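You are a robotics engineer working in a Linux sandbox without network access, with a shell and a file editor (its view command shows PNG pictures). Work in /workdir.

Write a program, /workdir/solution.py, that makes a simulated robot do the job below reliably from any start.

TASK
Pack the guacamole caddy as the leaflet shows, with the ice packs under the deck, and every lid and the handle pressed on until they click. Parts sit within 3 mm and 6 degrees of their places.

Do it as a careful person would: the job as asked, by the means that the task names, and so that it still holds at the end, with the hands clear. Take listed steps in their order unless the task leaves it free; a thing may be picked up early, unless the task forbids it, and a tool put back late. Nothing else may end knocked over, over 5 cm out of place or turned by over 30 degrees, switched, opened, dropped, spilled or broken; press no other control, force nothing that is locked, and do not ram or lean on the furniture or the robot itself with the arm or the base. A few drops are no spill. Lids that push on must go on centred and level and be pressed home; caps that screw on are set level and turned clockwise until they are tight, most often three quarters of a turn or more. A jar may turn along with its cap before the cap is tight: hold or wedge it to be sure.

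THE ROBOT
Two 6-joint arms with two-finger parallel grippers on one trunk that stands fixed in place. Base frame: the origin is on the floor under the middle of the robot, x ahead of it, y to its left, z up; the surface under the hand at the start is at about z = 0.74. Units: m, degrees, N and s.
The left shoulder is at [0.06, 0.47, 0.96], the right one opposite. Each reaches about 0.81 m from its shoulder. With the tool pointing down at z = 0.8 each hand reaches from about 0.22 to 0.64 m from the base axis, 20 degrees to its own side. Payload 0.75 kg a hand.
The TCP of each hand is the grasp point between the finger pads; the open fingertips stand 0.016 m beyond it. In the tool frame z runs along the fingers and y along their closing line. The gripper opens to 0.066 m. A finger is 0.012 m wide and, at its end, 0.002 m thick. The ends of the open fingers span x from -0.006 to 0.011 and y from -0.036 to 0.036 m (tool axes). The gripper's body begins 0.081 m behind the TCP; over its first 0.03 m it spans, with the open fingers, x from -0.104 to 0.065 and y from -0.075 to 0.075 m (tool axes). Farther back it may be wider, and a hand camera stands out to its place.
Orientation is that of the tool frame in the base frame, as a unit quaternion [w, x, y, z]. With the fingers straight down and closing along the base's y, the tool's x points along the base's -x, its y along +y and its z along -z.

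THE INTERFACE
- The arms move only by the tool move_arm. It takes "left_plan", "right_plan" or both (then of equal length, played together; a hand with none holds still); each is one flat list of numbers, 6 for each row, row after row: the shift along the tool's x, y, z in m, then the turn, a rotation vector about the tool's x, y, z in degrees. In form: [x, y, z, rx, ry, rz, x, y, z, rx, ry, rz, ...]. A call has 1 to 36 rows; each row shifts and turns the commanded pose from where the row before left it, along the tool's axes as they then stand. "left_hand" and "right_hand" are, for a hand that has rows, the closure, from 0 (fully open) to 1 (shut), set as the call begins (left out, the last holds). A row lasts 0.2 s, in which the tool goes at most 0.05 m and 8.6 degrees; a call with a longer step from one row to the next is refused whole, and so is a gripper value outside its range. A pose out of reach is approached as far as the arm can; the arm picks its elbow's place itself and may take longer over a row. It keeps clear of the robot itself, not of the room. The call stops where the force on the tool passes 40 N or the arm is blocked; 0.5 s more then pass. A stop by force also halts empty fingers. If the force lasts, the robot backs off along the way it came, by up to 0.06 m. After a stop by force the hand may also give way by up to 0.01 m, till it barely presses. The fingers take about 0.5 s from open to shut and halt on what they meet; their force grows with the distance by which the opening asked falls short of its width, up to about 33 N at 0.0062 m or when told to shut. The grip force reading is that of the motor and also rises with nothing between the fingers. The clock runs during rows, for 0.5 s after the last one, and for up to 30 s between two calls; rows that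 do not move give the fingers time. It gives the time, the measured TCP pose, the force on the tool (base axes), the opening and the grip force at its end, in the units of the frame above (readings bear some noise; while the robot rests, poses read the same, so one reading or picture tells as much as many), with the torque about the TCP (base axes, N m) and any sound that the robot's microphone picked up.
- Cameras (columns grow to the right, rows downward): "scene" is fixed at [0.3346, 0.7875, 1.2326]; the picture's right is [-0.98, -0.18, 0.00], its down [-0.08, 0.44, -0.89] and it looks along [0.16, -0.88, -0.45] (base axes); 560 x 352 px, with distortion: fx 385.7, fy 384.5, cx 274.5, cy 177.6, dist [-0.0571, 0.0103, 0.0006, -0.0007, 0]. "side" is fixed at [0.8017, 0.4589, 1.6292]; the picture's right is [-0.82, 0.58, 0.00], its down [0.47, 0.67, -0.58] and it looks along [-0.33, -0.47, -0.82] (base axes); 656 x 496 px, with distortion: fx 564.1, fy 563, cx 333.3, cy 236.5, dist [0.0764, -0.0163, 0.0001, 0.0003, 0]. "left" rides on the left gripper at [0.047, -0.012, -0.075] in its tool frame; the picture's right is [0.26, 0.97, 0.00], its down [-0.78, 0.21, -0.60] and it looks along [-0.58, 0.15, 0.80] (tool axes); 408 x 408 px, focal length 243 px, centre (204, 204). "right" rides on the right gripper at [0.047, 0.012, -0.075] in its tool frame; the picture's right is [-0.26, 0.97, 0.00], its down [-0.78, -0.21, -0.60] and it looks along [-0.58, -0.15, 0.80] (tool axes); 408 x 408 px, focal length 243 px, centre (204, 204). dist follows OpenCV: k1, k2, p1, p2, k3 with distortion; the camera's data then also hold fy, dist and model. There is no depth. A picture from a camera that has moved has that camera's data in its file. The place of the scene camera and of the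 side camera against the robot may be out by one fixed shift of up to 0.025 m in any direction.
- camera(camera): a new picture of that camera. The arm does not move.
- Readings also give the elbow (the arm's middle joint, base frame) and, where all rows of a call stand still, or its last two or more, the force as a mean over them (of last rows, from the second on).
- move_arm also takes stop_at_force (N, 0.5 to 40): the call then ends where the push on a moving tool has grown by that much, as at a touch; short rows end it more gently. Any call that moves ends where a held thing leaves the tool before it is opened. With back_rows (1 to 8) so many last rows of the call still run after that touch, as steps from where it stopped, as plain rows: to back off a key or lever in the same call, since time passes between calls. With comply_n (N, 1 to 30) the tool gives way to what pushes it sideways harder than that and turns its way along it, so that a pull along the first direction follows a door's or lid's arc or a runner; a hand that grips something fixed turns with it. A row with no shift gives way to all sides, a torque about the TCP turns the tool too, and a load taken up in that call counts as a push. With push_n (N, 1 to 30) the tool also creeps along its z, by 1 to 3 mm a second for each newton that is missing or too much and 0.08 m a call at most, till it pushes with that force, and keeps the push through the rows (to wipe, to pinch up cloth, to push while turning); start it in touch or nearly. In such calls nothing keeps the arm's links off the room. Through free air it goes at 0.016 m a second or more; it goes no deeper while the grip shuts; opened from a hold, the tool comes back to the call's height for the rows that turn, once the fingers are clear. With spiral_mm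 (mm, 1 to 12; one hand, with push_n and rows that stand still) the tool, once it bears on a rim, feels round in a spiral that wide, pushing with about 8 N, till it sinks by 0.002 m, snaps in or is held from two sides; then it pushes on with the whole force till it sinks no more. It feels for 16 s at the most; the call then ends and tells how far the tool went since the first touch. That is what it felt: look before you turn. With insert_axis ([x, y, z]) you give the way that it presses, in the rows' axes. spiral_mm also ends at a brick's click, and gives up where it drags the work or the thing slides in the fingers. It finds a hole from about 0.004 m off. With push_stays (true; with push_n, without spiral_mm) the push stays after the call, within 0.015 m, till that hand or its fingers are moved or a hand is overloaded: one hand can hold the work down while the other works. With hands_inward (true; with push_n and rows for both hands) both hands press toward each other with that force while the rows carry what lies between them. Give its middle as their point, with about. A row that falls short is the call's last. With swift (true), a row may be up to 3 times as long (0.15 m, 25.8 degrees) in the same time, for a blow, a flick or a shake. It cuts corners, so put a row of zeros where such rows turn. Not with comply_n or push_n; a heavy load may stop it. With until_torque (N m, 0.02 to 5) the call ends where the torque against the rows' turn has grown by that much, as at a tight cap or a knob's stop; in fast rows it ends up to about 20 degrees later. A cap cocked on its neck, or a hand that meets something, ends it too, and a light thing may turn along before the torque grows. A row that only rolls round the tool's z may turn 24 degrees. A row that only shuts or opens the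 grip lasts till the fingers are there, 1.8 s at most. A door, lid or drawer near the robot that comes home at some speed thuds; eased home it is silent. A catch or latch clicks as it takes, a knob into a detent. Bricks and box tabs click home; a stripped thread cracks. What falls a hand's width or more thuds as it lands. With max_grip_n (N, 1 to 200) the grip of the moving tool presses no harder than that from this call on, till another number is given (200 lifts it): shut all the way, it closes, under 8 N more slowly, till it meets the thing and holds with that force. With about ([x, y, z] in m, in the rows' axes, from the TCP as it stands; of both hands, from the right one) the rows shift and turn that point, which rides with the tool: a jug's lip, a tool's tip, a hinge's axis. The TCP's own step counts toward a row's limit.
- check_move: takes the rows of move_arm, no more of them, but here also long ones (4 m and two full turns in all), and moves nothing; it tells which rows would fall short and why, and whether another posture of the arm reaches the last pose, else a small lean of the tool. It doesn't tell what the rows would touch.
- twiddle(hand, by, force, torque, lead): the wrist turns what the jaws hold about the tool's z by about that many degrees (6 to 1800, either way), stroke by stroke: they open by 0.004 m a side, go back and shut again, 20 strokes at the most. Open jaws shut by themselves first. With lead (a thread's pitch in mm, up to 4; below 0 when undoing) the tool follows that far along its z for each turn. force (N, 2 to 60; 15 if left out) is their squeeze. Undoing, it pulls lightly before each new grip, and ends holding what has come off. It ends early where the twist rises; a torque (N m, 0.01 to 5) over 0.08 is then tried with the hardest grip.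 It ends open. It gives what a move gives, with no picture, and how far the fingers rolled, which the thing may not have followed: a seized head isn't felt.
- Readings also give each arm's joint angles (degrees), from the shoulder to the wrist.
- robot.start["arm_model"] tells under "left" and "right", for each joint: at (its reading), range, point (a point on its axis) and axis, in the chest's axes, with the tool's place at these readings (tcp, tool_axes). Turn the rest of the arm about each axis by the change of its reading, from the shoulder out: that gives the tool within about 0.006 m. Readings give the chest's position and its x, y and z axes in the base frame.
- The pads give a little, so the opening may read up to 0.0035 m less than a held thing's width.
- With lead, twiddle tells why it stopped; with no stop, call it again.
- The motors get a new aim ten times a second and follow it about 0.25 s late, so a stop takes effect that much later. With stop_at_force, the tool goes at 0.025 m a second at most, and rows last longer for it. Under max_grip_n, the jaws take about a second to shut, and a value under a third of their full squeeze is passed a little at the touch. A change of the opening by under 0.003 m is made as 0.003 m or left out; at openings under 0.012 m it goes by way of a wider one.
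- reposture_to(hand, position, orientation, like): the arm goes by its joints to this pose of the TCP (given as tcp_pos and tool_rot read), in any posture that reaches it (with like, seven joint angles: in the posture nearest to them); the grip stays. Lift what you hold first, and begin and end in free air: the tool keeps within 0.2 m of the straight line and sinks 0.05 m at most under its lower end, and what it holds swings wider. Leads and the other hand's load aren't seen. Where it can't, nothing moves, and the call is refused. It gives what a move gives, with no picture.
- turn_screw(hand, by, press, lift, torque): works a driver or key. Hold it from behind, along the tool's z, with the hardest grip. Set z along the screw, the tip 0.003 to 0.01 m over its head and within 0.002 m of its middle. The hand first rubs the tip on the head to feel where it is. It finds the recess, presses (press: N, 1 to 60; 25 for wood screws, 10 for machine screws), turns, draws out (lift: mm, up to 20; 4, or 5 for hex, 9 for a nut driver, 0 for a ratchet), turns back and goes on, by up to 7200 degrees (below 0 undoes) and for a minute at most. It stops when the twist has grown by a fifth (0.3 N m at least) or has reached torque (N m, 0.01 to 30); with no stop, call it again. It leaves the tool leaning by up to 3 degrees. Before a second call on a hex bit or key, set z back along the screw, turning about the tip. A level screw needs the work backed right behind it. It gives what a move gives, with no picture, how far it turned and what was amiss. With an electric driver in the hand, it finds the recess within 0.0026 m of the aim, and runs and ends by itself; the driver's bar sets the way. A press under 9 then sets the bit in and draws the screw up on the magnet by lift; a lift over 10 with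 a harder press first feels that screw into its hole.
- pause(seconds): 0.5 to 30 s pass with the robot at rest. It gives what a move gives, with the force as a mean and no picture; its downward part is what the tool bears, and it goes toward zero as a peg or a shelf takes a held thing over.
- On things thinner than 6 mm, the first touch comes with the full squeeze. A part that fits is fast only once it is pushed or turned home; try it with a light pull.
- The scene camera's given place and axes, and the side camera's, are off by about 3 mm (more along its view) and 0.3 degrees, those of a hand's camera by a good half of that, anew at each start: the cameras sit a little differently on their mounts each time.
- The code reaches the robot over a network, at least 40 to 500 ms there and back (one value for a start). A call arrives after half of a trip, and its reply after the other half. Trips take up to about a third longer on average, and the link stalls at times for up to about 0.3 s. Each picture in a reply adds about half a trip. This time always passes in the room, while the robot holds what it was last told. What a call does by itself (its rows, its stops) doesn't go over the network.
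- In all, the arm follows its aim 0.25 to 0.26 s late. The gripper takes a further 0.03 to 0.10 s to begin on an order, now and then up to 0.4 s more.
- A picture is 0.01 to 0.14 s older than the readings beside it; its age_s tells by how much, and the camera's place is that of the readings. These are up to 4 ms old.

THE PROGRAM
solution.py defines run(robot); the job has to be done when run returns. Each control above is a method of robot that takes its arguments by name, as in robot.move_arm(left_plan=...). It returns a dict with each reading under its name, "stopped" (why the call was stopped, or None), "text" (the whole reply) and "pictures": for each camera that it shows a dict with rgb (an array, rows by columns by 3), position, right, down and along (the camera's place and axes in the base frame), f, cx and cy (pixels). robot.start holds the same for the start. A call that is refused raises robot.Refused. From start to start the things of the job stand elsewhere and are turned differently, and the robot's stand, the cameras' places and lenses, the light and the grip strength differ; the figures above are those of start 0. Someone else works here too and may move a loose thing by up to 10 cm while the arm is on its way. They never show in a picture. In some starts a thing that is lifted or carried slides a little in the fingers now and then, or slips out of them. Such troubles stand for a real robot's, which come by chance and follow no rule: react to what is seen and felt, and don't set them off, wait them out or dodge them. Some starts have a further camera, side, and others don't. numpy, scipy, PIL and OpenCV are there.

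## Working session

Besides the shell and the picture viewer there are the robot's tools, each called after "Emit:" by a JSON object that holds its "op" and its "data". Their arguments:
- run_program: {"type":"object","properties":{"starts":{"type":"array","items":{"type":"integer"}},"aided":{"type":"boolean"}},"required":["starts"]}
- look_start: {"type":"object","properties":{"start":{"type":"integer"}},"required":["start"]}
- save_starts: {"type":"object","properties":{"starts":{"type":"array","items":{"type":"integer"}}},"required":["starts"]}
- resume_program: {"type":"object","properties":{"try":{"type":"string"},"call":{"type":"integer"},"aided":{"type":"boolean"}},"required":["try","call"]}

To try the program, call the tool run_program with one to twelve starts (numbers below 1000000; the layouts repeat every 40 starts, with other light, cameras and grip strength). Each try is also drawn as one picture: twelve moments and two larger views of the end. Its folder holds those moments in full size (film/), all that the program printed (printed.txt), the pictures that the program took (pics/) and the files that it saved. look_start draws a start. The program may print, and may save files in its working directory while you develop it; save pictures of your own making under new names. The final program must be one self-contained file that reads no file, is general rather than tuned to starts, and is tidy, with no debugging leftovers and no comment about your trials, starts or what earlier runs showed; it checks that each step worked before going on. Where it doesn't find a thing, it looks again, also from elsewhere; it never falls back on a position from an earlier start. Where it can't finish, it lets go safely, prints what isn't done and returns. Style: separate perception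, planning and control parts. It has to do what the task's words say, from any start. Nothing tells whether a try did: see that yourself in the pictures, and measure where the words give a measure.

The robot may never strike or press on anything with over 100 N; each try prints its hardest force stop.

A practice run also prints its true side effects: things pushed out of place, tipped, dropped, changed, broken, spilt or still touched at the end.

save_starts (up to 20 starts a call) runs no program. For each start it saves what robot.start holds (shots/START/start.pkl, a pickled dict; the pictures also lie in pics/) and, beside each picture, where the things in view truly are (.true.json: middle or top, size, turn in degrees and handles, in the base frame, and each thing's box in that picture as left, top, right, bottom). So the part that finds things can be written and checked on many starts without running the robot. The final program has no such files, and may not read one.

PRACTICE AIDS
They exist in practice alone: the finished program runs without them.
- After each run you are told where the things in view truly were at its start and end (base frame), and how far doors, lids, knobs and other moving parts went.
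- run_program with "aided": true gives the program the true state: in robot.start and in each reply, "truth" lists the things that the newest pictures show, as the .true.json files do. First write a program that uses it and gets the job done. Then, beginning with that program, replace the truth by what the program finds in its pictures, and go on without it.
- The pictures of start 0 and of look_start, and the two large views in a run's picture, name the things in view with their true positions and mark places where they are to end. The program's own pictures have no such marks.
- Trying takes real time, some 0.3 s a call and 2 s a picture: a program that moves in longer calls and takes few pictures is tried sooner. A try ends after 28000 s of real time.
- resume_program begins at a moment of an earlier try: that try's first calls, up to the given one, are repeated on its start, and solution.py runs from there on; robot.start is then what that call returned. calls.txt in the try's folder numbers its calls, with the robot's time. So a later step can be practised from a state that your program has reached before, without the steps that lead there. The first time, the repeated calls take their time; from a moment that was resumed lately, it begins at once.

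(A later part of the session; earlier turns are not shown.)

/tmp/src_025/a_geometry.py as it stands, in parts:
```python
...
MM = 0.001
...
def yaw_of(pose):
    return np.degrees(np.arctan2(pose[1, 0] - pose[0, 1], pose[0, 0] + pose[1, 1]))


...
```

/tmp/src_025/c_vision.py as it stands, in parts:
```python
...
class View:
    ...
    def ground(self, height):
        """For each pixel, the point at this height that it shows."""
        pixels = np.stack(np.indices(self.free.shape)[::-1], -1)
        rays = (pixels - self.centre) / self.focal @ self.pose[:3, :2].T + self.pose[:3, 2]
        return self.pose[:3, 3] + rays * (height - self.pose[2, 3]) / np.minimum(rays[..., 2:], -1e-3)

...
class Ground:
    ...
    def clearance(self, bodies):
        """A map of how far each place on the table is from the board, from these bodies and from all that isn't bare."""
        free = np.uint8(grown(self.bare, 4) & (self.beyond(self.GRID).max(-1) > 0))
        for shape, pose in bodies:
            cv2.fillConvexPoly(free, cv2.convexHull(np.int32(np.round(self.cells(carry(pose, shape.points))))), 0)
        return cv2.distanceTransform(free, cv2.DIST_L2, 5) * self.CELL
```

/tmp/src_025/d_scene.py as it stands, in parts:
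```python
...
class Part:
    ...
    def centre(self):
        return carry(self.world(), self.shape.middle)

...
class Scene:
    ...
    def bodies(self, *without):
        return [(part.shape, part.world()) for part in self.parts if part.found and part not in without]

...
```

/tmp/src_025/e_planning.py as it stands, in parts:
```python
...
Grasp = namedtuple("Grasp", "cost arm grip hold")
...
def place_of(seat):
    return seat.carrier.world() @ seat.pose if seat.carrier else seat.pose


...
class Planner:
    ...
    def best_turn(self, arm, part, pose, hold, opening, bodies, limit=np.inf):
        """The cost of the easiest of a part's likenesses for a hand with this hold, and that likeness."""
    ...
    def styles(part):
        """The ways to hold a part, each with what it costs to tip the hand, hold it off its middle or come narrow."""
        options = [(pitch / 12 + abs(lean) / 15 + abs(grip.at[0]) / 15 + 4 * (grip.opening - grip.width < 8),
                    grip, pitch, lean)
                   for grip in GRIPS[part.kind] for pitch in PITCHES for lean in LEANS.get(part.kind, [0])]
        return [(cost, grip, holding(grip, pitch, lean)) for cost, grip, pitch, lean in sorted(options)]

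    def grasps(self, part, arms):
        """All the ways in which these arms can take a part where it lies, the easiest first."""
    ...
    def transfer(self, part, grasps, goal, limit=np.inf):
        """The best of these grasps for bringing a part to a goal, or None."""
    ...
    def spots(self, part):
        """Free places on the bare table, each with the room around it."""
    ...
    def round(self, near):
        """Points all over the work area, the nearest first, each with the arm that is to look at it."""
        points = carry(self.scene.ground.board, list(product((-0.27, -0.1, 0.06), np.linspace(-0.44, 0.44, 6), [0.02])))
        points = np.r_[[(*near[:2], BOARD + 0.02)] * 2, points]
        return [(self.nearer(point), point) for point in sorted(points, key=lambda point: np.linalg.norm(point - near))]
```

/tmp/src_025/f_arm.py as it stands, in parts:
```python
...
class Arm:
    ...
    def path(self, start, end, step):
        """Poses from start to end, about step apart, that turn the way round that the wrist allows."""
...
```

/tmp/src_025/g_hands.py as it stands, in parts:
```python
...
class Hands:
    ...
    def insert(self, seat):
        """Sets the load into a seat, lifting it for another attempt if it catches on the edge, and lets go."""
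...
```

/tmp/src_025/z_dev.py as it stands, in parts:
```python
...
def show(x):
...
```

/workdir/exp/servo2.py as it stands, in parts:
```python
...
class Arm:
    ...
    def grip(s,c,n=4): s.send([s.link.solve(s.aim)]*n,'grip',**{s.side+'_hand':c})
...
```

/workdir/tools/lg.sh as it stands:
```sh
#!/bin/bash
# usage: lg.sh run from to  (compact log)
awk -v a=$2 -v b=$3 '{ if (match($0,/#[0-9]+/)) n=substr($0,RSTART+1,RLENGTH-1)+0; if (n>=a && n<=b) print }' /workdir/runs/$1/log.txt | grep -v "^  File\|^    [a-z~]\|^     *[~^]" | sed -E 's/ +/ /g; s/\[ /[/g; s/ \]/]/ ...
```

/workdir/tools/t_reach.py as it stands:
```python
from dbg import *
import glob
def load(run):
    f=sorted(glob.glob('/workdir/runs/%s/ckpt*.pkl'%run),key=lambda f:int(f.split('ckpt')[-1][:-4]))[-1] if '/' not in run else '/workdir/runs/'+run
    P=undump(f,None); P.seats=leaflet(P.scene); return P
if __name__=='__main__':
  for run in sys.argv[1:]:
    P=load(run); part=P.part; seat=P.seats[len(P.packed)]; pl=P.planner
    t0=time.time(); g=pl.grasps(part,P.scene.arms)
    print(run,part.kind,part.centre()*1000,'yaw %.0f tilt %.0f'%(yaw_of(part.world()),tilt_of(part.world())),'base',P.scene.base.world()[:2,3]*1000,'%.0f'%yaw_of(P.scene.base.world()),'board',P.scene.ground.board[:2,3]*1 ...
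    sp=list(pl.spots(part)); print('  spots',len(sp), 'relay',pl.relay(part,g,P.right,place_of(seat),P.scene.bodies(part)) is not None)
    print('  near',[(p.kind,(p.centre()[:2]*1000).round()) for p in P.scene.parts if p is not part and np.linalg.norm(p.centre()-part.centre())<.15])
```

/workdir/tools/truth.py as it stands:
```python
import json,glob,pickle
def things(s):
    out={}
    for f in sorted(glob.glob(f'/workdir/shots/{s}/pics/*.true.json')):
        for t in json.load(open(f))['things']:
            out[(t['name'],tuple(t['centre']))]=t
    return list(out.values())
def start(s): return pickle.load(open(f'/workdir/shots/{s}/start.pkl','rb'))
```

View /tmp/a.jpg

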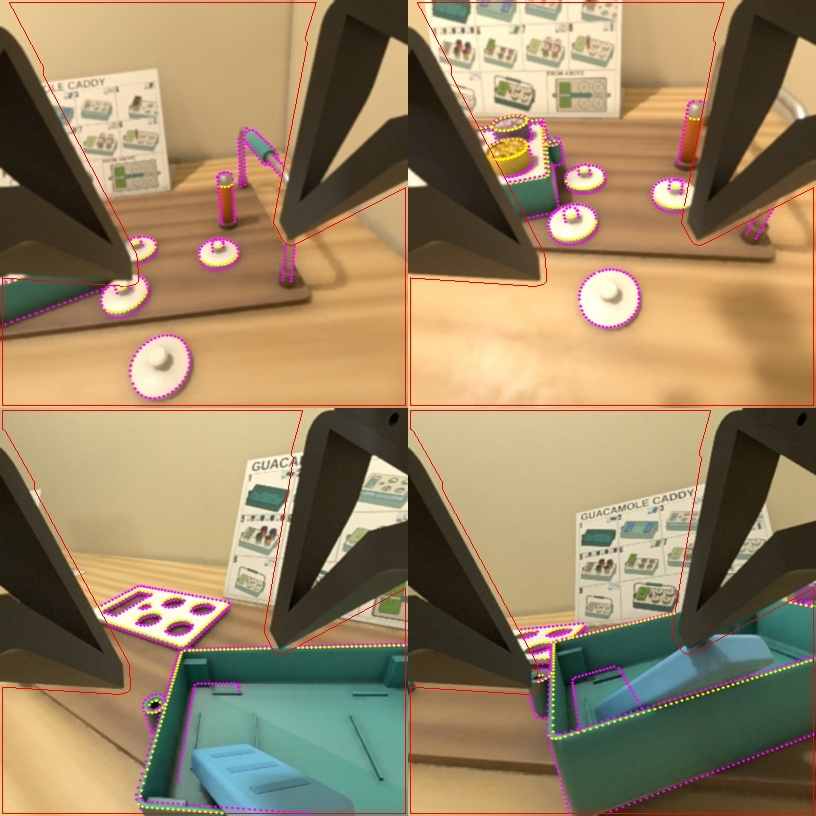

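```bash
cd /workdir && for r in runs/020_start* runs/025_start*; do echo "$r: $(grep -c '^#.* take ' $r/log.txt) takes; $(grep TROUBLE $r/log.txt | sed -E 's/TROUBLE the //' | grep -v reached | cut -c1-40 | tr '\n' ';' | cut -c1-330)"; done; grep -h -B7 "left the fingers" runs/025_start12/log.txt runs/025_start20/log.txt runs/020_start[45]/log.txt | grep -v "err [a-z]\|look" | sed -E 's/ +/ /g' | cut -c1-170 | head -50
```

```text
runs/020_start1: 19 takes; #216 ice sticks 6 mm above its place;#314 ice sticks 6 mm above its place;#408 ice sticks 5 mm above its place;#962 lid sits 1.8 mm aside, -3.1 mm high;#965 lid is not where it was;#1063 right hand was stopped: stopped in;#1120 right hand was stopped: stopped in;
runs/020_start2: 21 takes; #192 ice sticks 5 mm above its place;#651 lid sits 2.9 mm aside, 0.1 mm high ;
runs/020_start3: 21 takes; #528 lid sits 3.0 mm aside, 0.7 mm high ;
runs/020_start4: 8 takes; #175 ice sticks 6 mm above its place;#363 deck left the fingers;#415 deck is nowhere to be seen;#465 deck is nowhere to be seen;#515 deck is nowhere to be seen;
runs/020_start5: 21 takes; #102 ice left the fingers;#626 handle left the fingers;#667 handle is nowhere to be seen;#707 handle is nowhere to be seen;#747 handle is nowhere to be seen;
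runs/020_start6: 20 takes; 
runs/020_start7: 21 takes; #163 ice is not where it was;
runs/020_start8: 2 takes; #62 ice is nowhere to be seen;#104 base is not where it was;#113 base is not where it was;#122 base is not where it was;
runs/025_start10: 6 takes; 
runs/025_start11: 10 takes; #19 tub is not where it was;#144 ice sits 7.6 mm aside, -0.8 mm high;
runs/025_start12: 22 takes; #46 tub left the fingers;#190 deck left the fingers;#780 base has moved;#1171 handle left the fingers;
runs/025_start13: 6 takes; #68 ice is not where it was;
runs/025_start14: 15 takes; #444 lid is not where it was;
runs/025_start15: 6 takes; #125 ice is not where it was;
runs/025_start16: 20 takes; 
runs/025_start17: 20 takes; 
runs/025_start18: 18 takes; 
runs/025_start19: 6 takes; #120 ice is not to be seen in its place;#143 right hand was stopped: stopped in ;#216 right hand was stopped: stopped in ;#258 ice sits 8.7 mm aside, -0.8 mm high;
runs/025_start20: 4 takes; #105 ice left the fingers;
runs/025_start9: 20 takes; 
 #42 follow moved [ -2.4 0.6 -22.8] err [-0.7 -0.2 -1.4 -0. -0. 0.1] F [-1.1 -1.4 0.3] w 66.1
 #43 jaws 0 moved [-0. 0.5 -0.2] err [-0. 0.5 -0.2 0.2 -0.1 -0. ] F [2.5 2.1 8.1] w 53.6
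 !call 44 move_arm stopped in row 9 (right hand): the held thing left the tool; the commanded pose is now the measured one ['stopped in row 9 (right hand): the held thing
 #44 follow moved [ 2.7 1.5 51.6] err [ 2.7 1.5 6.6 0.4 -0.6 -0. ] F [2.1 1.4 1.1] w 28.8
 #46 follow moved [-1.6 -1.5 45. ] err [-1.6 -1.5 -5. -0.6 0.6 0.1] F [-2. -2.5 -0.7] w 0.0
#46 TROUBLE the tub left the fingers
--
 #185 follow moved [ -0.9 1.6 -16.9] err [ 0.8 0.9 0.6 0. -0.1 -0. ] F [ 1.1 -0.5 0.7] w 66.1
 #186 trim moved [-0.2 -0.7 -0.1] err [ 0.6 0.3 0.5 -0.2 0. 0.1] F [-2.9 0.5 -0.2] w 66.1
 #187 jaws 0 moved [ 0.2 -0.4 -0.2] err [ 0.2 -0.4 -0.2 -0.1 -0.1 -0.4] F [ 4.2 -1.2 1.6] w 49.7
 !call 188 move_arm stopped in row 8 (left hand): the held thing left the tool; the commanded pose is now the measured one ['stopped in row 8 (left hand): the held thing 
 #188 follow moved [ 2.7 -1.4 53.1] err [ 2.7 -1.4 8.1 -0.5 -0.9 -0.1] F [ 2.7 -1.1 -1.4] w 0.0
 #190 follow moved [-2.5 0.6 41.7] err [-2.5 0.6 -8.3 0.1 0.7 0.2] F [-1.6 1.3 -0.9] w 0.0
#190 TROUBLE the deck left the fingers
--
 #1165 t1974 snap [ 515. -122.3 780.1]/az18/p0
 #1166 press 9 moved [ -3.9 -2.2 -15.6] err [ -3.9 -2.2 -15.6 -1. 1.5 0.2] F [ 1.5 -0.1 -2.3] w 17.5
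 #1167 press 14 moved [ -0.6 -4.5 -10.4] err [ -0.6 -4.5 -10.4 -1.2 1. -0.1] F [ 0.3 -1.3 -3. ] w 17.3
 #1168 press 20 moved [-0.7 -0.8 -2.4] err [-0.7 -0.8 -2.4 -0.3 0.4 0. ] F [-1.4 -1.1 -1.7] w 17.3
 #1169 press 26 moved [-0.4 -0.3 -1.2] err [-0.4 -0.3 -1.2 -0.2 0.1 0.1] F [-2.3 -2. -0.9] w 17.1
 #1170 press 32 moved [-2.6 -1.6 -7.1] err [-2.6 -1.6 -7.1 -1. 0.8 0.2] F [-2.6 -2. -2.4] w 15.5
 #1171 follow moved [ 0.1 -0.6 47. ] err [ 0.1 -0.6 -3. -0.4 0.3 -0.2] F [-0.3 -0.8 -3.6] w 15.5
#1171 TROUBLE the handle left the fingers
--
#102 t254 insert seat[ 550.9 -190. 756.2]
 #102 t254 travel right [ 554.1 -188.5 817.7]/az27/p5
 !call 103 move_arm stopped in row 16 (right hand): the held thing left the tool; the commanded pose is now the measured one ['stopped in row 16 (right hand): the held th
 #103 follow moved [ 183. -147.3 46.9] err [-71.2 63.3 41.7 0.4 -0.2 22.4] F [0.2 1.2 0.5] w 0.0
 #105 follow moved [-1. -0.9 44.3] err [-1. -0.9 -5.7 -0.2 0.5 -0.1] F [ 1.8 1.8 -0.5] w 0.0
#105 TROUBLE the ice left the fingers
--
 doubt 0.71 0.53
 !call 362 move_arm stopped in row 5 (right hand): the held thing left the tool; the commanded pose is now the measured one ['stopped in row 5 (right hand): the held thin
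 #362 trim moved [-0.2 -1.7 -6.5] err [ 0.2 -1.6 -0.5 -0. -0.1 -0.1] F [-1.7 -0.5 -0.6] w 0.0
#363 TROUBLE the deck left the fingers
--
 #97 follow moved [ -2.3 -2.6 -42.8] err [-1.4 -1.2 -0.7 -0.1 0.1 -0.2] F [0.1 0.1 0.5] w 66.1
 #99 follow moved [ 0.2 0.6 -17.6] err [-0.4 -0.4 0.1 0.2 0. -0.2] F [-1.1 0.3 0.3] w 66.1
 #100 jaws 0 moved [ 1. -0.4 0.3] err [ 1. -0.4 0.3 -0.2 -0.2 -0.2] F [-1. 0.6 2.5] w 54.2
 !call 101 move_arm stopped in row 9 (left hand): the held thing left the tool; the commanded pose is now the measured one ['stopped in row 9 (left hand): the held thing 
 #101 follow moved [ 0.4 -0.1 46.2] err [ 0.4 -0.1 1.2 -0.4 -0.2 0.1] F [-0.5 -0.3 -2.1] w 0.0
#102 TROUBLE the ice left the fingers
--
 #623 follow moved [-0. 0.2 43.2] err [-0. 0.2 -1.8 0.2 -0. -0.3] F [ 0.6 0.1 -1.6] w 20.6
#624 t1231 insert seat[516.5 -81.1 780.4]
 #624 t1231 travel right [513.4 -79. 982.7]/az108/p20
 !call 625 move_arm stopped in row 5 (right hand): the held thing left the tool; the commanded pose is now the measured one ['stopped in row 5 (right hand): the held thin
 #625 follow moved [ 1. -0.1 60.5] err [ 82.2 -376.7 15.7 -0.3 -0.2 -107.2] F [4.6 0.8 2.1] w 0.0
#626 TROUBLE the handle left the fingers
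```

```bash
cd /workdir/tools && cat > x.py <<'E'
from t_reach import *
for run in ('025_start10','025_start13'):
    P=load(run); part=P.part; seat=P.seats[len(P.packed)]; pl=P.planner; sc=P.scene
    g=pl.grasps(part,sc.arms); sp=list(pl.spots(part)); goal=place_of(seat); bodies=sc.bodies(part)
    onward = sorted([Grasp(cost + pl.best_turn(P.right, part, goal, hold, grip.width * MM, bodies)[0], P.right, grip, hold) for cost, grip, hold in pl.styles(part)],key=lambda g:g.cost)
    print([show(o) for o in onward[:10]]); print([show(o) for o in g[:10]])
    for s,room in sp[::2]:
        a=pl.transfer(part,g,s); b=pl.transfer(part,onward,s)
        print((s[:2,3]*1000).round(),round(yaw_of(s)),round(room*1000),a and show(a),b and show(b))
    print([(p.kind,(p.centre()*1000).round()) for p in sc.parts if p.centre()[0]<.46])
    cl=sc.ground.clearance(bodies); cv2.imwrite('/tmp/cl%s.png'%run[-2:],np.uint8(np.clip(cl*5000,0,255))[::-1,::-1])
E
python x.py; python -c "
import cv2,numpy as np
cv2.imwrite('/tmp/a.png',np.vstack([cv2.imread('/tmp/cl10.png'),cv2.imread('/tmp/cl13.png')]))"
```

```text
['right(0, -16)/h90/p10/c5.7', 'right(0, -16)/h90/p5/c5.7', 'right(0, -16)/h90/p0/c5.7', 'right(0, -16)/h270/p0/c5.9', 'right(0, -16)/h90/p15/c5.9', 'right(0, -16)/h270/p5/c6.0', 'right(0, -16)/h270/p10/c6.3', 'right(0, -16)/h270/p15/c6.9', 'right(-36, -52)/h0/p10/c6.9', 'right(-36, -52)/h0/p5/c6.9']
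['left(-36, 32)/h0/p15/c5.0', 'left(-36, 32)/h0/p10/c5.0', 'left(-36, 32)/h0/p20/c5.2', 'left(-36, 32)/h0/p25/c5.6', 'left(-36, 32)/h0/p30/c6.1', 'left(-36, -52)/h0/p25/c6.6', 'left(-36, -52)/h0/p30/c6.7', 'left(-36, 32)/h0/p35/c7.0', 'left(-36, -52)/h0/p35/c7.0', 'left(-36, -52)/h0/p39/c7.4']
[270. 290.] 0 18 None None
[290. 290.] 0 38 None None
[310. 290.] 0 26 None None
[290. 290.] 15 15 None None
[300. 290.] 15 17 left(-36, 32)/h0/p10/c10.3 None
[290. 290.] 165 26 left(-36, 32)/h0/p10/c7.6 None
[310. 290.] 165 21 left(-36, 32)/h0/p10/c7.7 None
[280. 290.] 180 28 left(-36, 32)/h0/p10/c7.0 None
[300. 290.] 180 36 left(-36, 32)/h0/p10/c7.0 None
[320. 290.] 180 16 left(-36, 32)/h0/p10/c7.0 None
[300. 260.] -165 17 left(-36, 32)/h0/p10/c6.7 None
[280. 290.] -15 16 None None
[300. 290.] -15 29 None None
[('tub', array([ 330., -310.,  765.])), ('cover', array([ 301., -521.,  752.])), ('lid', array([ 460., -389.,  764.])), ('lid', array([ 459., -302.,  764.]))]
['right(-36, -52)/h0/p10/c7.0', 'right(-36, -52)/h0/p5/c7.1', 'right(-36, -52)/h0/p15/c7.1', 'right(-36, 32)/h0/p10/c7.2', 'right(-36, -52)/h0/p0/c7.2', 'right(-36, 32)/h0/p15/c7.3', 'right(-36, 32)/h0/p5/c7.4', 'right(36, -52)/h0/p15/c7.9', 'right(-36, 32)/h0/p0/c7.9', 'right(0, -16)/h90/p25/c8.1']
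['left(-36, 32)/h0/p10/c4.6', 'left(-36, 32)/h0/p15/c4.8', 'left(-36, 32)/h0/p20/c5.1', 'left(-36, 32)/h0/p5/c5.1', 'left(-36, 32)/h0/p25/c5.5', 'left(-36, -52)/h0/p20/c5.8', 'left(-36, -52)/h0/p25/c6.0', 'left(-36, 32)/h0/p30/c6.1', 'left(-36, -52)/h0/p30/c6.3', 'left(-36, -52)/h0/p15/c6.7']
[260. 200.] 0 15 None right(0, -16)/h90/p39/c14.8
[ 280. -520.] 0 21 None right(-36, -52)/h0/p0/c9.6
[ 300. -520.] 0 21 None right(-36, -52)/h0/p0/c8.9
[ 320. -520.] 0 21 None right(-36, -52)/h0/p0/c8.6
[ 340. -520.] 0 16 None right(-36, -52)/h0/p0/c8.4
[ 340. -520.] 15 18 None right(-36, -52)/h0/p0/c8.5
[280. 290.] 165 21 left(-36, 32)/h0/p10/c7.6 None
[ 300. -520.] 165 20 None right(0, -16)/h90/p25/c10.0
[260. 200.] 180 15 left(-36, 32)/h0/p10/c6.4 None
[ 280. -520.] 180 21 None right(0, -16)/h90/p25/c10.1
[ 300. -520.] 180 21 None right(0, -16)/h90/p25/c10.0
[ 320. -520.] 180 21 None right(0, -16)/h90/p25/c9.9
[ 340. -520.] 180 16 None right(0, -16)/h90/p25/c10.0
[ 340. -520.] -165 18 None right(-36, 32)/h0/p5/c9.8
[280. 290.] -15 21 left(-36, 32)/h0/p5/c9.2 None
[ 300. -520.] -15 20 None right(-36, -52)/h0/p0/c9.3
[('tub', array([ 301., -131.,  765.])), ('cover', array([ 330., -309.,  752.]))]
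```

View /tmp/a.png

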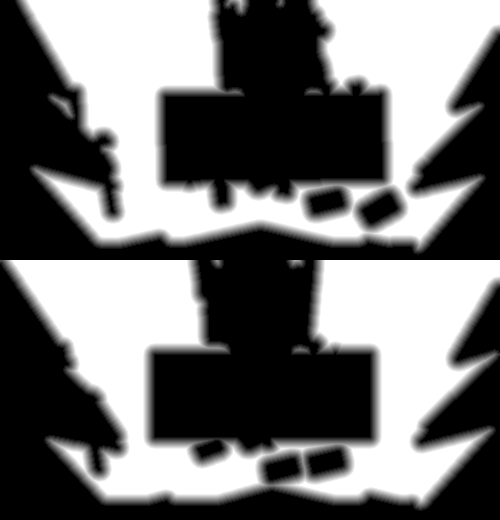

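```bash
cd /workdir && grep -v "^    #\|trim\|doubt\|jaws" runs/025_start11/log.txt | sed -E 's/ +/ /g' | awk '{ if (match($0,/#[0-9]+/)) n=substr($0,RSTART+1,RLENGTH-1)+0; if (n<=84) print }' | grep -v " look \|travel" | sed -E 's/(ice|lid|cov|red|pur|gre|yel|sha|han|dec)\[[^]]*\](t[0-9]+\/[0-9]+)? ?//g' | grep -v "^ err *$" | cut -c1-150 | head -70
```

```text
== call 0 t 0 packed 0 cpu 0.9
survey missing []
== call 16 t 28.2 packed 0 cpu 42.6
#16 t28 fetch_base
#16 t28 take tub right(0, 0)/h90/p5/c3.0
 recover tub tub:233/0.43 tub:351/0.34 tub:179/0.65 False [0. 0. 0. 0. 0. 0.]
#19 TROUBLE the tub is not where it was
== call 19 t 64.9 packed 0 cpu 50.4
#19 t65 fetch_base
#19 t65 take cover right(0, 0)/h90/p0/c1.9
#28 t90 set_down [ 360. -310. 740.]/az60/p0
 #33 SINK cover from 0.7 to 1.7 left 1.5
 #33 t100 release
== call 36 t 104.6 packed 0 cpu 58.7
#36 t105 fetch_base
#36 t105 draw base right(-78.5, -80)/h90/p5/c9.0 [ 560.2 -172.4 752. ]/az20/p0
 err bas[ 0 -2 0]t1/0 
 #44 t127 release
 err bas[ 0 -1 1] 
== call 47 t 131.7 packed 0 cpu 61.7
#47 t132 fill seat[ 588.8 -247.2 756. ]
#47 t132 take ice left(0, 0)/h90/p30/c6.9
#58 t159 set_down [ 330. -130. 740.]/az30/p0
 err bas[ 0 -2 0] tub[39 -5 1]t10/18 
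 #66 SINK ice from 1.6 to 1.0 left 1.8
 #66 t179 release
 err bas[ 0 -1 0] tub[38 -2 1]t10/18 
== call 69 t 183.6 packed 0 cpu 67.5
#69 t184 fill seat[ 588.3 -247.6 756. ]
#69 t184 take ice right(0, 0)/h90/p5/c6.2
#79 t208 insert seat[ 588.3 -247.6 756. ]
 err bas[ 0 -2 0] 
 #82 t219 align base 0.009
```

```bash
cd /workdir && tools/lg.sh 025_start11 16 24 330 | cut -c1-330; python - <<'E'
import cv2,numpy as np
def g(run,ns):
    return np.hstack([cv2.resize(cv2.imread('/workdir/runs/%s/%s'%(run,n)),None,fx=.5,fy=.5,interpolation=cv2.INTER_AREA) for n in ns])
import glob,os
L=sorted(os.path.basename(f) for f in glob.glob('/workdir/runs/025_start11/look0*.jpg')); print(L[:12])
cv2.imwrite('/tmp/a.jpg',np.vstack([g('025_start11',L[:3]),g('025_start11',[L[5],L[7],'look240.jpg'])]))
E
```

```text
#16 t28 fetch_base
#16 t28 take tub right(0, 0)/h90/p5/c3.0
 #17 jaws 0.066 moved [-1.1 -1.2 1.2] err [-1.1 -1.2 1.2 0.1 0 0] F [0.1 0.3 -0.3] w 65.9
 #17 t60 travel right [509.8 -88.1 870.6]/az93/p5
 #18 follow moved [244.4 110.2 -183.1] err [0.8 -1.1 0 0 0 -0.2] F [-2.5 -2.1 0] w 65.9
 #19 look right bas:105/0.67 dec:168/0.80 ice:40/0.94 ice:77/0.80 tub:233/0.43 tub:233/0.43
 err dec[0 0 -1] ice[-1 -2 0]t9/10 ice[0 -1 0]
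 recover tub tub:233/0.43 tub:351/0.34 tub:179/0.65 False [0 0 0 0 0 0]
#19 TROUBLE the tub is not where it was
== call 19 t 64.9 packed 0 cpu 50.4
#19 t65 fetch_base
#19 t65 take cover right(0, 0)/h90/p0/c1.9
 #20 jaws 0.036 moved [1.2 0.9 0.6] err [1.2 0.9 0.6 0 0 -0.1] F [-3.7 -3.8 -1.1] w 35.9
 #20 t75 travel right [480.5 -244.7 847.6]/az-7/p3
 #21 follow moved [-29.2 -158.1 -23.] err [0.9 -0.3 0.4 0.2 -0.4 -0.1] F [3.3 0.8 -1.8] w 35.9
 #22 look right bas:153/0.78 cov:129/0.90 red:93/0.87 pur:66/0.83 yel:33/0.82 lid:23/0.85 lid:33/0.89
 err cov[0 -2 2]t1/0 red[0 -2 0] pur[0 -2 0] yel[-1 -3 0] lid[1 -2 0] lid[0 -2 0]
 #23 follow moved [1.1 -0.4 -44.6] err [0.5 0.8 1.3 -0.1 0.1 0.2] F [-0.7 -0.3 0.2] w 35.9
 #24 look right bas:119/0.76 cov:134/0.88 red:77/0.86 pur:13/0.79 lid:18/0.94 lid:24/0.91
 err cov[0 -2 1] red[1 -2 0] pur[0 -2 0] lid[1 -2 0] lid[0 -2 0]
['look019.jpg', 'look022.jpg', 'look024.jpg', 'look028.jpg', 'look030.jpg', 'look036.jpg', 'look039.jpg', 'look041.jpg', 'look047.jpg', 'look051.jpg', 'look053.jpg', 'look058.jpg']
```

View /tmp/a.jpg

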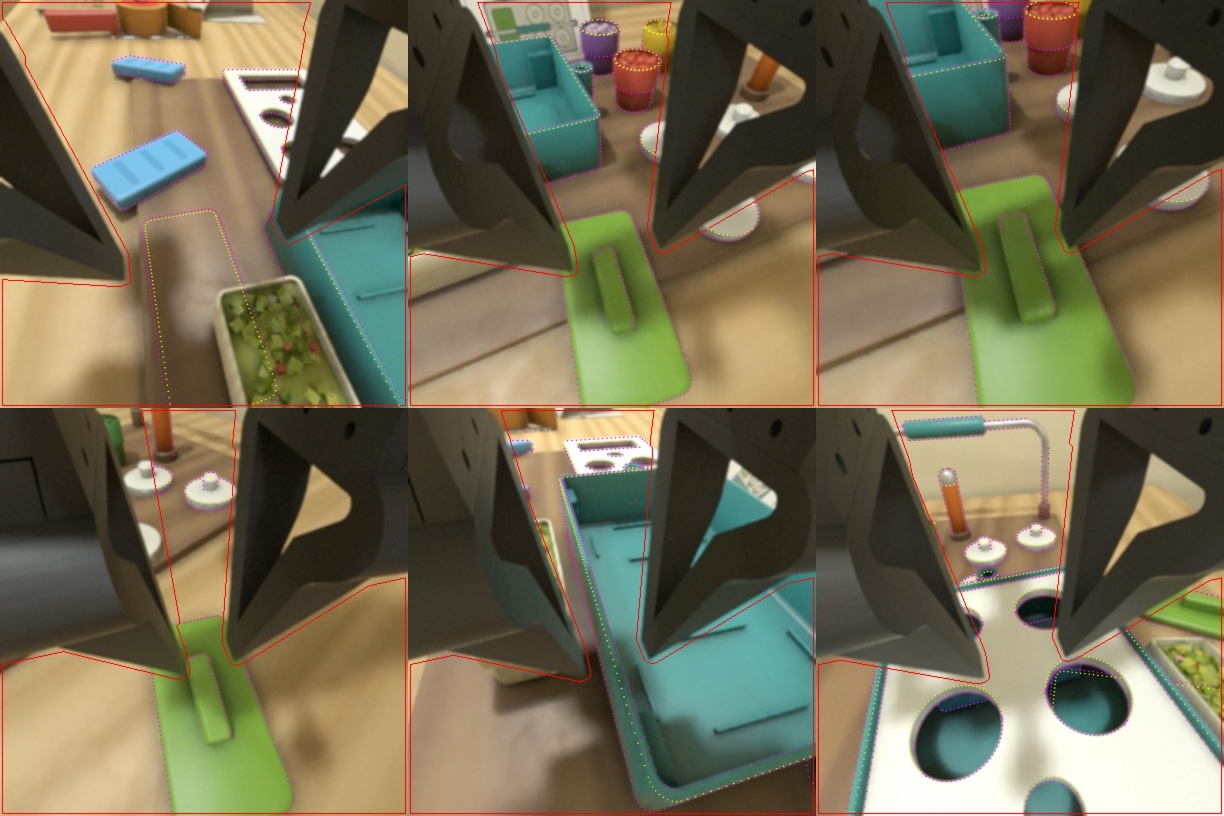

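```bash
cd /workdir && tools/lg.sh 025_start12 745 800 230 | grep -v "trim\|doubt\|jaws\|follow" | sed -E 's/(ice|lid|cov|red|pur|gre|yel|sha|tub|dec)(\[[^]]*\](t[0-9]+\/[0-9]+)?|:[0-9]+\/[-0-9.]+) ?//g' | cut -c1-170 | head -50; grep "SINK handle" runs/025_start12/log.txt | sed -E 's/ +/ /g' | tr '\n' ';'
```

```text
 #745 look left bas:272/0.32 han:128/0.72 han:121/0.87 bas:272/0.31 inhand[14.6 -0.6 -0.5 1. 5. 0.9]
 err han[13 -12 13]t3/2
 #745 t1415 lookout left handle base
 -> lookout [516.6 110.8 866.1]/az-108/p55
 #745 t1415 travel left [516.6 110.8 866.1]/az-108/p55
 #747 look left bas:233/0.47 han:95/0.52 han:95/0.80 bas:231/0.47 inhand[-3.9 2.7 -2. -2.2 -2. -1.9]
 err han[12 -10 15]t2/2
 #752 look right bas:117/0.68 han:150/0.46 han:151/0.48 inhand[-0.1 -0.1 0 0.1 0 0]
 err bas[0 0 1] 
 recover handle han:150/0.46 han:150/0.52 han:152/0.51 False [0 0 0 0 0 0]
 #752 t1429 lookout left handle base
 -> lookout [309.8 36.9 993.7]/az-7/p40
 #752 t1429 travel left [309.8 36.9 993.7]/az-7/p40
 !call 753 move_arm None ['left hand out of reach, approached as far as the arm can: row 18 (row 18: joint 4, 6 at its end (1 is at the shoulder); short by 0.007 m and 4.
 #754 look left bas:262/0.33 han:124/0.80 han:121/0.88 bas:259/0.33 inhand[7.2 1.9 -0.1 0.1 3.5 2.2]
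 err han[13 -11 12]t3/2
 #754 t1435 lookout left handle base
 -> lookout [512.2 99.3 893.8]/az-107/p40
 #754 t1435 travel left [512.2 99.3 893.8]/az-107/p40
 #756 look left bas:225/0.37 han:101/0.54 han:98/0.84 bas:223/0.38 inhand[-9.4 -0.5 4. -0.3 -4.4 -1.6]
 err han[13 -6 10]t1/2
 #756 t1441 lookout left handle base
 -> lookout [308. 40.6 992.9]/az-7/p40
 #756 t1441 travel left [308. 40.6 992.9]/az-7/p40
 !call 757 move_arm None ['left hand out of reach, approached as far as the arm can: row 17 (row 17: joint 6 at its end (1 is at the shoulder); short by 0.007 m and 5.0 d
 #758 look left bas:256/0.37 han:101/0.81 han:96/0.88 bas:267/0.26 inhand[8.8 1.1 -2.3 0.1 4. 1.6]
 err han[13 -11 11]t2/2
 #763 look right bas:70/0.79 han:151/0.39 han:116/0.46 inhand[0 0.1 0 0 0 0]
 err bas[-1 -1 1] 
 recover handle han:151/0.39 han:150/0.44 han:152/0.45 False [0 0 0 0 0 0]
 #763 t1453 lookout left handle base
 -> lookout [523.3 87.8 934.6]/az-92/p55
 #763 t1453 travel left [523.3 87.8 934.6]/az-92/p55
 #765 look left bas:218/0.46 han:120/0.71 han:120/0.81 bas:220/0.43 inhand[1.2 -3.7 0.3 0.9 -0.7 -1.9]
 err han[14 -5 10]t1/4
 #765 t1459 lookout left handle base
 -> lookout [300.3 39.4 984.4]/az-8/p40
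 #765 t1459 travel left [300.3 39.4 984.4]/az-8/p40
 !call 766 move_arm None ['left hand out of reach, approached as far as the arm can: row 14 (row 14: joint 4, 6 at its end (1 is at the shoulder); short by 0.003 m and 3.
 #767 look left bas:255/0.29 han:107/0.70 han:98/0.86 bas:265/0.30 inhand[15.6 3.2 -5. -0.7 7. 1.3]
 err han[15 -14 10]t6/4
 #767 t1464 lookout left handle base
 -> lookout [512.5 104.5 850.2]/az-108/p55
 #767 t1464 travel left [512.5 104.5 850.2]/az-108/p55
 #769 look left bas:202/0.48 han:82/0.52 han:91/0.79 bas:197/0.48 inhand[-10.1 1.3 1.1 -1.6 -3.8 -2.1]
 err han[13 -8 12]t3/4
 #774 look right bas:78/0.81 han:138/0.47 han:128/0.48 inhand[0.1 -0.1 0 0 0 0]
 err bas[-2 0 1] 
 recover handle han:138/0.47 han:138/0.50 han:138/0.52 False [0 0 0 0 0 0]
 #774 t1476 lookout left handle base
 #677 SINK handle from 19.4 to 4.1 left 35.6; #735 SINK handle from 3.9 to 4.2 left 38.6; #846 SINK handle from 2.8 to 2.7 left 36.7; #902 SINK handle from 2.0 to 2.9 left 32.3; #959 SINK handle from 1.4 to 3.3 left 30.7; #1017 SINK handle from 2.1 to 4.5 left 29.8; #1064 SINK handle from 0.6 to 3.0 left 29.7; #1100 SINK handle from 0.2 to 2.0 left 29.7; #1165 SINK handle from 1.3 to 0.6 left 0.3;
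```

```bash
cd /workdir && tools/lg.sh 025_start12 610 680 300 | grep -v "trim\|jaws\|follow\|lookout" | sed -E 's/(ice|lid|cov|red|pur|gre|yel|sha|tub|dec)(\[[^]]*\](t[0-9]+\/[0-9]+)?|:[0-9]+\/[-0-9.]+) ?//g' | cut -c1-150 | head -48; grep -c "out of reach" runs/025_start*/log.txt | tr '\n' ' '
```

```text
 #619 SINK shaker from 0.3 to 1.1 left 1.8
 #619 t1162 release base
#621 t1166 verify shaker seat[508. -93.7 755.7]
 #622 look right bas:164/0.81 
 err bas[-1 0 1] 
SEATED shaker [0.1 0.5 1.7] tilt 0.7 yaw 0.1
== call 622 t 1166.2 packed 14 cpu 216.5
#622 t1166 fill seat[516.1 -121.6 780.1]
#622 t1166 take handle right(0, 0)/h90/p10/c2.8
 #622 t1166 travel left [280 380 1020]/az-0/p0
 #624 t1174 travel right [590.6 -507.2 966.2]/az-0/p10
 #626 look right han:149/0.89
 err han[-3 0 0]
 #628 look right han:178/0.86
 err han[-3 0 0]
 #632 look right han:117/0.84 han:119/0.83 inhand[1.4 0.6 -0.4 -0.3 0.4 -0.1]
 err han[-4 1 0]
#632 t1187 insert seat[516.1 -121.6 780.1]
 #632 t1187 travel right [514. -118.3 980.5]/az108/p11
 #634 look right bas:65/0.81 han:120/0.80 han:120/0.81 inhand[-0.8 0.6 -0.3 -0.3 -0.7 -0.1]
 err bas[-1 0 1] han[-1 -1 0]
 #634 t1196 travel left [340.3 -10.2 955.]/az-32/p55
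 #636 look left bas:193/0.82 han:123/0.86 han:120/0.86 inhand[-1.3 -0.7 0.7 0.3 -0.1 0]
 err bas[0 0 1] han[-2 1 -1]
 #636 t1201 travel left [497. 106.2 914.2]/az-108/p40
 #639 look left bas:267/0.79 han:144/0.90 han:140/0.93 inhand[1. -2.2 -0.1 1. 0.3 0.1]
 err bas[-1 0 1] han[0 0 0]t1/1
 doubt 2.68 0.64
 #640 t1214 align base 0.033
 #642 look right bas:97/0.77 han:119/0.81 han:117/0.83 inhand[0.5 0.1 -0.2 -0.1 0.1 -0.1]
 err bas[-1 0 1] han[1 0 -1]t1/1
 #643 look left bas:253/0.80 han:130/0.91 han:131/0.91 inhand[-0.6 0.3 -0.1 -0.1 -0.3 0]
 err bas[-1 0 1] han[0 0 -1]t0/1
 doubt 1.03 0.76
 #648 look right bas:65/0.76 han:120/0.79 han:119/0.80 inhand[-0.1 0 0.1 0 -0.1 0.1]
 err bas[-1 0 1] han[0 0 0]
 #648 t1224 travel left [343.4 -10.6 936.8]/az-32/p55
 #651 look left bas:231/0.79 han:115/0.87 han:112/0.88 inhand[0 0.1 0 -0.1 0.1 0]
 err bas[-1 0 1] han[-1 1 -1]
 doubt 1.05 0.69
 #656 look right bas:64/0.74 han:119/0.84 han:119/0.82 inhand[0 0.1 0.1 0 -0.1 0]
 err bas[-1 0 1] han[0 0 -1]
 #656 t1241 travel left [342.4 -10.5 936.6]/az-32/p55
 #658 look left bas:229/0.80 han:114/0.87 han:114/0.86 inhand[0.1 0.1 0 0 0.2 0]
 err bas[-1 0 1] han[-1 0 -1]
 doubt 1.03 0.73
 #663 look right bas:97/0.79 han:119/0.85 han:116/0.84 inhand[0 0.1 0 0 -0.1 0]
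 err bas[-1 0 1] han[1 0 0]
runs/025_start10/log.txt:0 runs/025_start11/log.txt:0 runs/025_start12/log.txt:117 runs/025_start13/log.txt:0 runs/025_start14/log.txt:0 runs/025_start15/log.txt:0 runs/025_start16/log.txt:1 runs/025_start17/log.txt:0 runs/025_start18/log.txt:0 runs/025_start19/log.txt:5 runs/025_start20/log.txt:0 runs/025_start9/log.txt:6 
```

```bash
cd /workdir && tools/lg.sh 025_start12 663 690 330 | grep -v "lookout" | sed -E 's/(ice|lid|cov|red|pur|gre|yel|sha|tub|dec)(\[[^]]*\](t[0-9]+\/[0-9]+)?|:[0-9]+\/[-0-9.]+) ?//g' | cut -c1-210 | head -44; grep -h "out of reach" runs/025_start{9,16,19}/log.txt | cut -c1-260 | head -8
```

```text
 #663 look right bas:97/0.79 han:119/0.85 han:116/0.84 inhand[0 0.1 0 0 -0.1 0]
 err bas[-1 0 1] han[1 0 0]
 #664 look left bas:223/0.80 han:117/0.86 han:115/0.87 inhand[-0.5 0.2 0 -0.1 -0.1 0]
 err bas[-1 0 1] han[1 0 -1]
 doubt 1.03 0.76
 #665 trim moved [-0.7 -0.2 -0.5] err [1.4 1.4 1.1 0.2 -0.2 0] F [4.1 3.1 -0.3] w 20.5
 #666 trim moved [-0.6 -0.2 1.2] err [0.5 1. 2.2 0.1 -0.1 0] F [0.1 1. -1.1] w 20.5
 #667 trim moved [0.1 0.1 0.2] err [0.5 1. 2.4 0.1 -0.1 0] F [1.6 1.4 -0.7] w 20.5
 #668 trim moved [0.5 -0.1 0.5] err [1.3 0.4 3. -0.1 -0.2 0.1] F [-4.5 -3.5 -2.9] w 20.5
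 #669 look right bas:64/0.76 han:121/0.82 han:121/0.83 inhand[0.6 0 0.1 0 0.2 0]
 err bas[-1 0 1] han[1 0 -1]t1/1
 #670 look left bas:220/0.80 han:118/0.85 han:115/0.85 inhand[-0.7 0.1 0 0 -0.3 0]
 err bas[-1 0 1] han[1 1 -1]t0/1
 #670 t1260 travel left [455.2 76.6 937.7]/az-72/p55
 #671 follow moved [103.1 88.1 -2.3] err [-11. -0.1 -0.7 -0.1 0.4 0.8] F [-1.7 0.9 0.4] w 65.9
 #672 look left bas:178/0.27 han:119/0.54 han:118/0.70 bas:178/0.27 inhand[0 0 0 0 0 0]
 err
 recover handle han:119/0.54 han:103/0.76 True [8.9 3.3 -0.1 4.1 1.9 3.5]
 #672 t1270 travel left [305.1 39.7 998.9]/az-8/p40
 !call 673 move_arm None ['left hand out of reach, approached as far as the arm can: row 8 (row 8: joint 4 at its end (1 is at the shoulder); short by 0.003 m and 1.0 degrees)']
 #673 follow moved [-23.7 -8. 4.3] err [121.6 31.5 -56.8 -1.8 -8.8 -43.5] F [0.3 -1. -1.4] w 65.9
 #674 look left bas:155/0.29 han:112/0.73 han:97/0.81 bas:161/0.33 inhand[12.5 -2.3 -8.8 0.7 5.3 1.2]
 err han[12 -7 8]t1/1
 doubt 1.05 7.14
 #675 trim moved [-13.2 6.9 -8.2] err [0.4 0.5 -2.4 -0.1 0.1 0.1] F [5.7 5. -0.2] w 20.5
 #676 trim moved [0.5 1.3 -1.7] err [1.8 2.3 4.3 0.1 -0.3 0.3] F [3.4 3.6 1.6] w 20.5
 #677 trim moved [-0.3 0 -0.1] err [1.9 2.9 5.8 0.3 -0.5 0.3] F [1.7 2.6 2.8] w 20.5
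 #677 SINK handle from 19.4 to 4.1 left 35.6
 #678 follow moved [-1.8 -1.1 -0.7] err [-1.1 1. 1.9 0 0.1 0.4] F [-3.8 -2.4 -2.3] w 20.5
 #678 t1282 align base 0.033
 #679 trim moved [1. 0.5 0.1] err [0.2 2.3 2. 0.3 -0.1 0.2] F [-1.1 0.1 1.8] w 20.5
 #680 trim moved [0.2 0.2 -0.1] err [0.4 2.1 1.8 0.2 -0.1 0.2] F [1.5 3.3 4.3] w 20.5
 #681 trim moved [0.1 -0.3 0.1] err [0.5 1.9 1.9 0.2 -0.1 0.1] F [-0.9 -0.6 -1.2] w 20.5
 #682 trim moved [-0.5 -0.4 -0.5] err [-0.3 1.4 1.3 0.2 0.1 0.2] F [-1.1 0.2 -1.1] w 20.5
 #683 look right bas:71/0.74 han:169/0.45 han:155/0.46 inhand[0 0 0.1 0 0 0]
 err bas[0 0 1] 
 recover handle han:169/0.45 han:168/0.52 han:165/0.53 False [0 0 0 0 0 0]
 #683 t1287 travel left [504.4 121.2 867.]/az-108/p55
 #684 follow moved [70.9 52. -64.5] err [-6.2 0.2 16.4 -1.1 0.4 -2.2] F [-5. 1.9 0.4] w 65.9
 #685 look left bas:262/0.44 han:131/0.79 han:129/0.78 bas:258/0.45 inhand[-2.1 1. -0.1 -0.3 0.4 -0.5]
 err han[13 -3 8]t0/2
 #686 look left bas:259/0.45 han:134/0.78 han:132/0.90 bas:251/0.45 inhand[-0.8 1.7 10.3 -0.6 0.7 0]
 err han[13 -1 -3]t1/2
 #686 t1293 travel left [451. 80.4 925.5]/az-72/p55
   !call 557 move_arm None ["left hand out of reach, approached as far as the arm can: row 20 (row 20: the arm can't take that pose from this posture; short by 0.003 m and 2.0 degrees)"]
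   !call 565 move_arm None ["left hand out of reach, approached as far as the arm can: row 2 (row 2: the arm can't take that pose from this posture; short by 0.011 m and 5.0 degrees)"]
   !call 576 move_arm None ["left hand out of reach, approached as far as the arm can: row 7 (row 7: the arm can't take that pose from this posture; short by 0.004 m and 2.0 degrees)"]
   !call 578 move_arm None ['left hand out of reach, approached as far as the arm can: row 3 (row 3: joint 4, 6 at its end (1 is at the shoulder); short by 0.005 m and 3.0 degrees)']
   !call 585 move_arm None ['left hand out of reach, approached as far as the arm can: row 2 (row 2: joint 4, 6 at its end (1 is at the shoulder); short by 0.02 m and 6.0 degrees)']
   !call 612 move_arm None ['left hand out of reach, approached as far as the arm can: row 17 (row 17: joint 4 at its end (1 is at the shoulder); short by 0.012 m and 4.0 degrees)']
   !call 639 move_arm None ["left hand out of reach, approached as far as the arm can: row 11 (row 11: the arm can't take that pose from this posture; short by 0.004 m and 1.0 degrees)"]
   !call 223 move_arm None ['right hand out of reach, approached as far as the arm can: row 8 (row 8: joint 2 at its end (1 is at the shoulder); short by 0.005 m and 0.0 degrees)']
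```

```bash
cd /workdir && cat > tools/x.py <<'E'
import pickle,numpy as np
np.set_printoptions(linewidth=200,suppress=True,precision=0)
def moves(run):
    f=open('/workdir/runs/%s/moves.pkl'%run,'rb')
    while True:
        try: yield pickle.load(f)
        except EOFError: return
for run,a,b in(('025_start12',634,690),('025_start9',545,590)):
  for m in moves(run):
    if m['side']=='left' and a<=m['n']<=b: print(m['n'],m['q0'],'->',m['aims'][-1],'got',m['q'],'min pitch %.0f'%m['aims'][:,4].min(),len(m['aims']))
import sys; sys.path.insert(0,'.')
import truth as T
st=T.start(0); print(np.array(st['arm_model']['left']['range']).tolist())
E
cd tools && python x.py; grep -n "^67[0-4]" ../runs/025_start12/calls.txt | cut -c1-200
```

```text
635 [-22. -23. 119.  -1.  84. -21.] -> [-70.  20.  99.  70.  34. -90.] got [-70.  20. 100.  71.  33. -91.] min pitch 32 19
638 [-70.  20.  99.  70.  34. -91.] -> [-27.  41.  62. -43.  74.  94.] got [-27.  42.  62. -42.  74.  94.] min pitch 19 37
650 [-27.  42.  62. -42.  74.  94.] -> [-70.  22. 100.  74.  32. -95.] got [-69.  23. 100.  74.  32. -95.] min pitch 16 37
657 [-69.  23. 100.  74.  32. -95.] -> [-70.  21. 100.  74.  33. -95.] got [-70.  22. 100.  74.  33. -96.] min pitch 32 4
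671 [-70.  22. 100.  74.  33. -95.] -> [-34.  21. 100. -76.  32.  98.] got [-35.  21. 103. 102. -28. -81.] min pitch 2 33
673 [-36.  20. 103. -77.  28.  98.] -> [-74.  16.  87.  40.  65. -80.] got [ -47.   16.  106.  174.   -9. -169.] min pitch 11 30
684 [ -47.   15.  105.  175.   -9. -170.] -> [-21.  47.  67. -60.  74. 112.] got [-21.  47.  68. 120. -74. -68.] min pitch -9 16
687 [-21.  47.  68. -60.  74. 112.] -> [-34.  21. 102. -81.  32. 103.] got [-33.  22. 104.  96. -36. -72.] min pitch 32 12
546 [-24. -22. 119.   4.  83. -24.] -> [-72.  22.  96.  72.  33. -89.] got [-71.  22.  97.  72.  33. -89.] min pitch 32 19
548 [-71.  22.  97.  72.  33. -89.] -> [-28.  30.  97. -69.  50. 112.] got [-29.  30.  98. 111. -50. -68.] min pitch 1 33
557 [-29.  30.  97. -69.  50. 112.] -> [-71.  23.  97.  77.  32. -95.] got [-54.  22. 105.  53.  -2. -48.] min pitch 2 34
565 [ -55.   22.  105. -142.    2.  146.] -> [-25.  48.  66. -56.  73. 109.] got [-55.  22. 105.  42.  -3. -38.] min pitch 3 15
567 [ -55.   22.  105. -138.    3.  142.] -> [-25.  48.  67. -56.  73. 109.] got [-26.  50.  65. 124. -74. -71.] min pitch 4 15
576 [-26.  49.  66. -56.  74. 110.] -> [-72.  23.  98.  77.  32. -96.] got [ -56.   14.  102.  166.   -7. -166.] min pitch 10 40
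578 [-57.  14. 102. -12.   7.  13.] -> [-72.  23.  98.  77.  33. -95.] got [ -57.   14.  102.  175.   -8. -175.] min pitch 7 22
585 [ -57.   14.  103.  176.   -7. -176.] -> [-62.  23. 100.  49.  29. -67.] got [ -57.   15.  103.  175.   -7. -175.] min pitch -6 11
587 [-57.  14. 103.  -5.   7.   4.] -> [-27.  42.  64. -56.  62.  91.] got [-27.  43.  66. 126. -62. -89.] min pitch 8 12
[[-175.0, 175.0], [-104.0, 70.0], [0.0, 0.0], [2.0, 178.0], [-175.0, 175.0], [-105.0, 126.0], [-175.0, 175.0]]
670:670 1261.1 s camera
671:671 1270.0 s move_arm
672:672 1270.1 s camera
673:673 1274.4 s move_arm
674:674 1274.5 s camera
```

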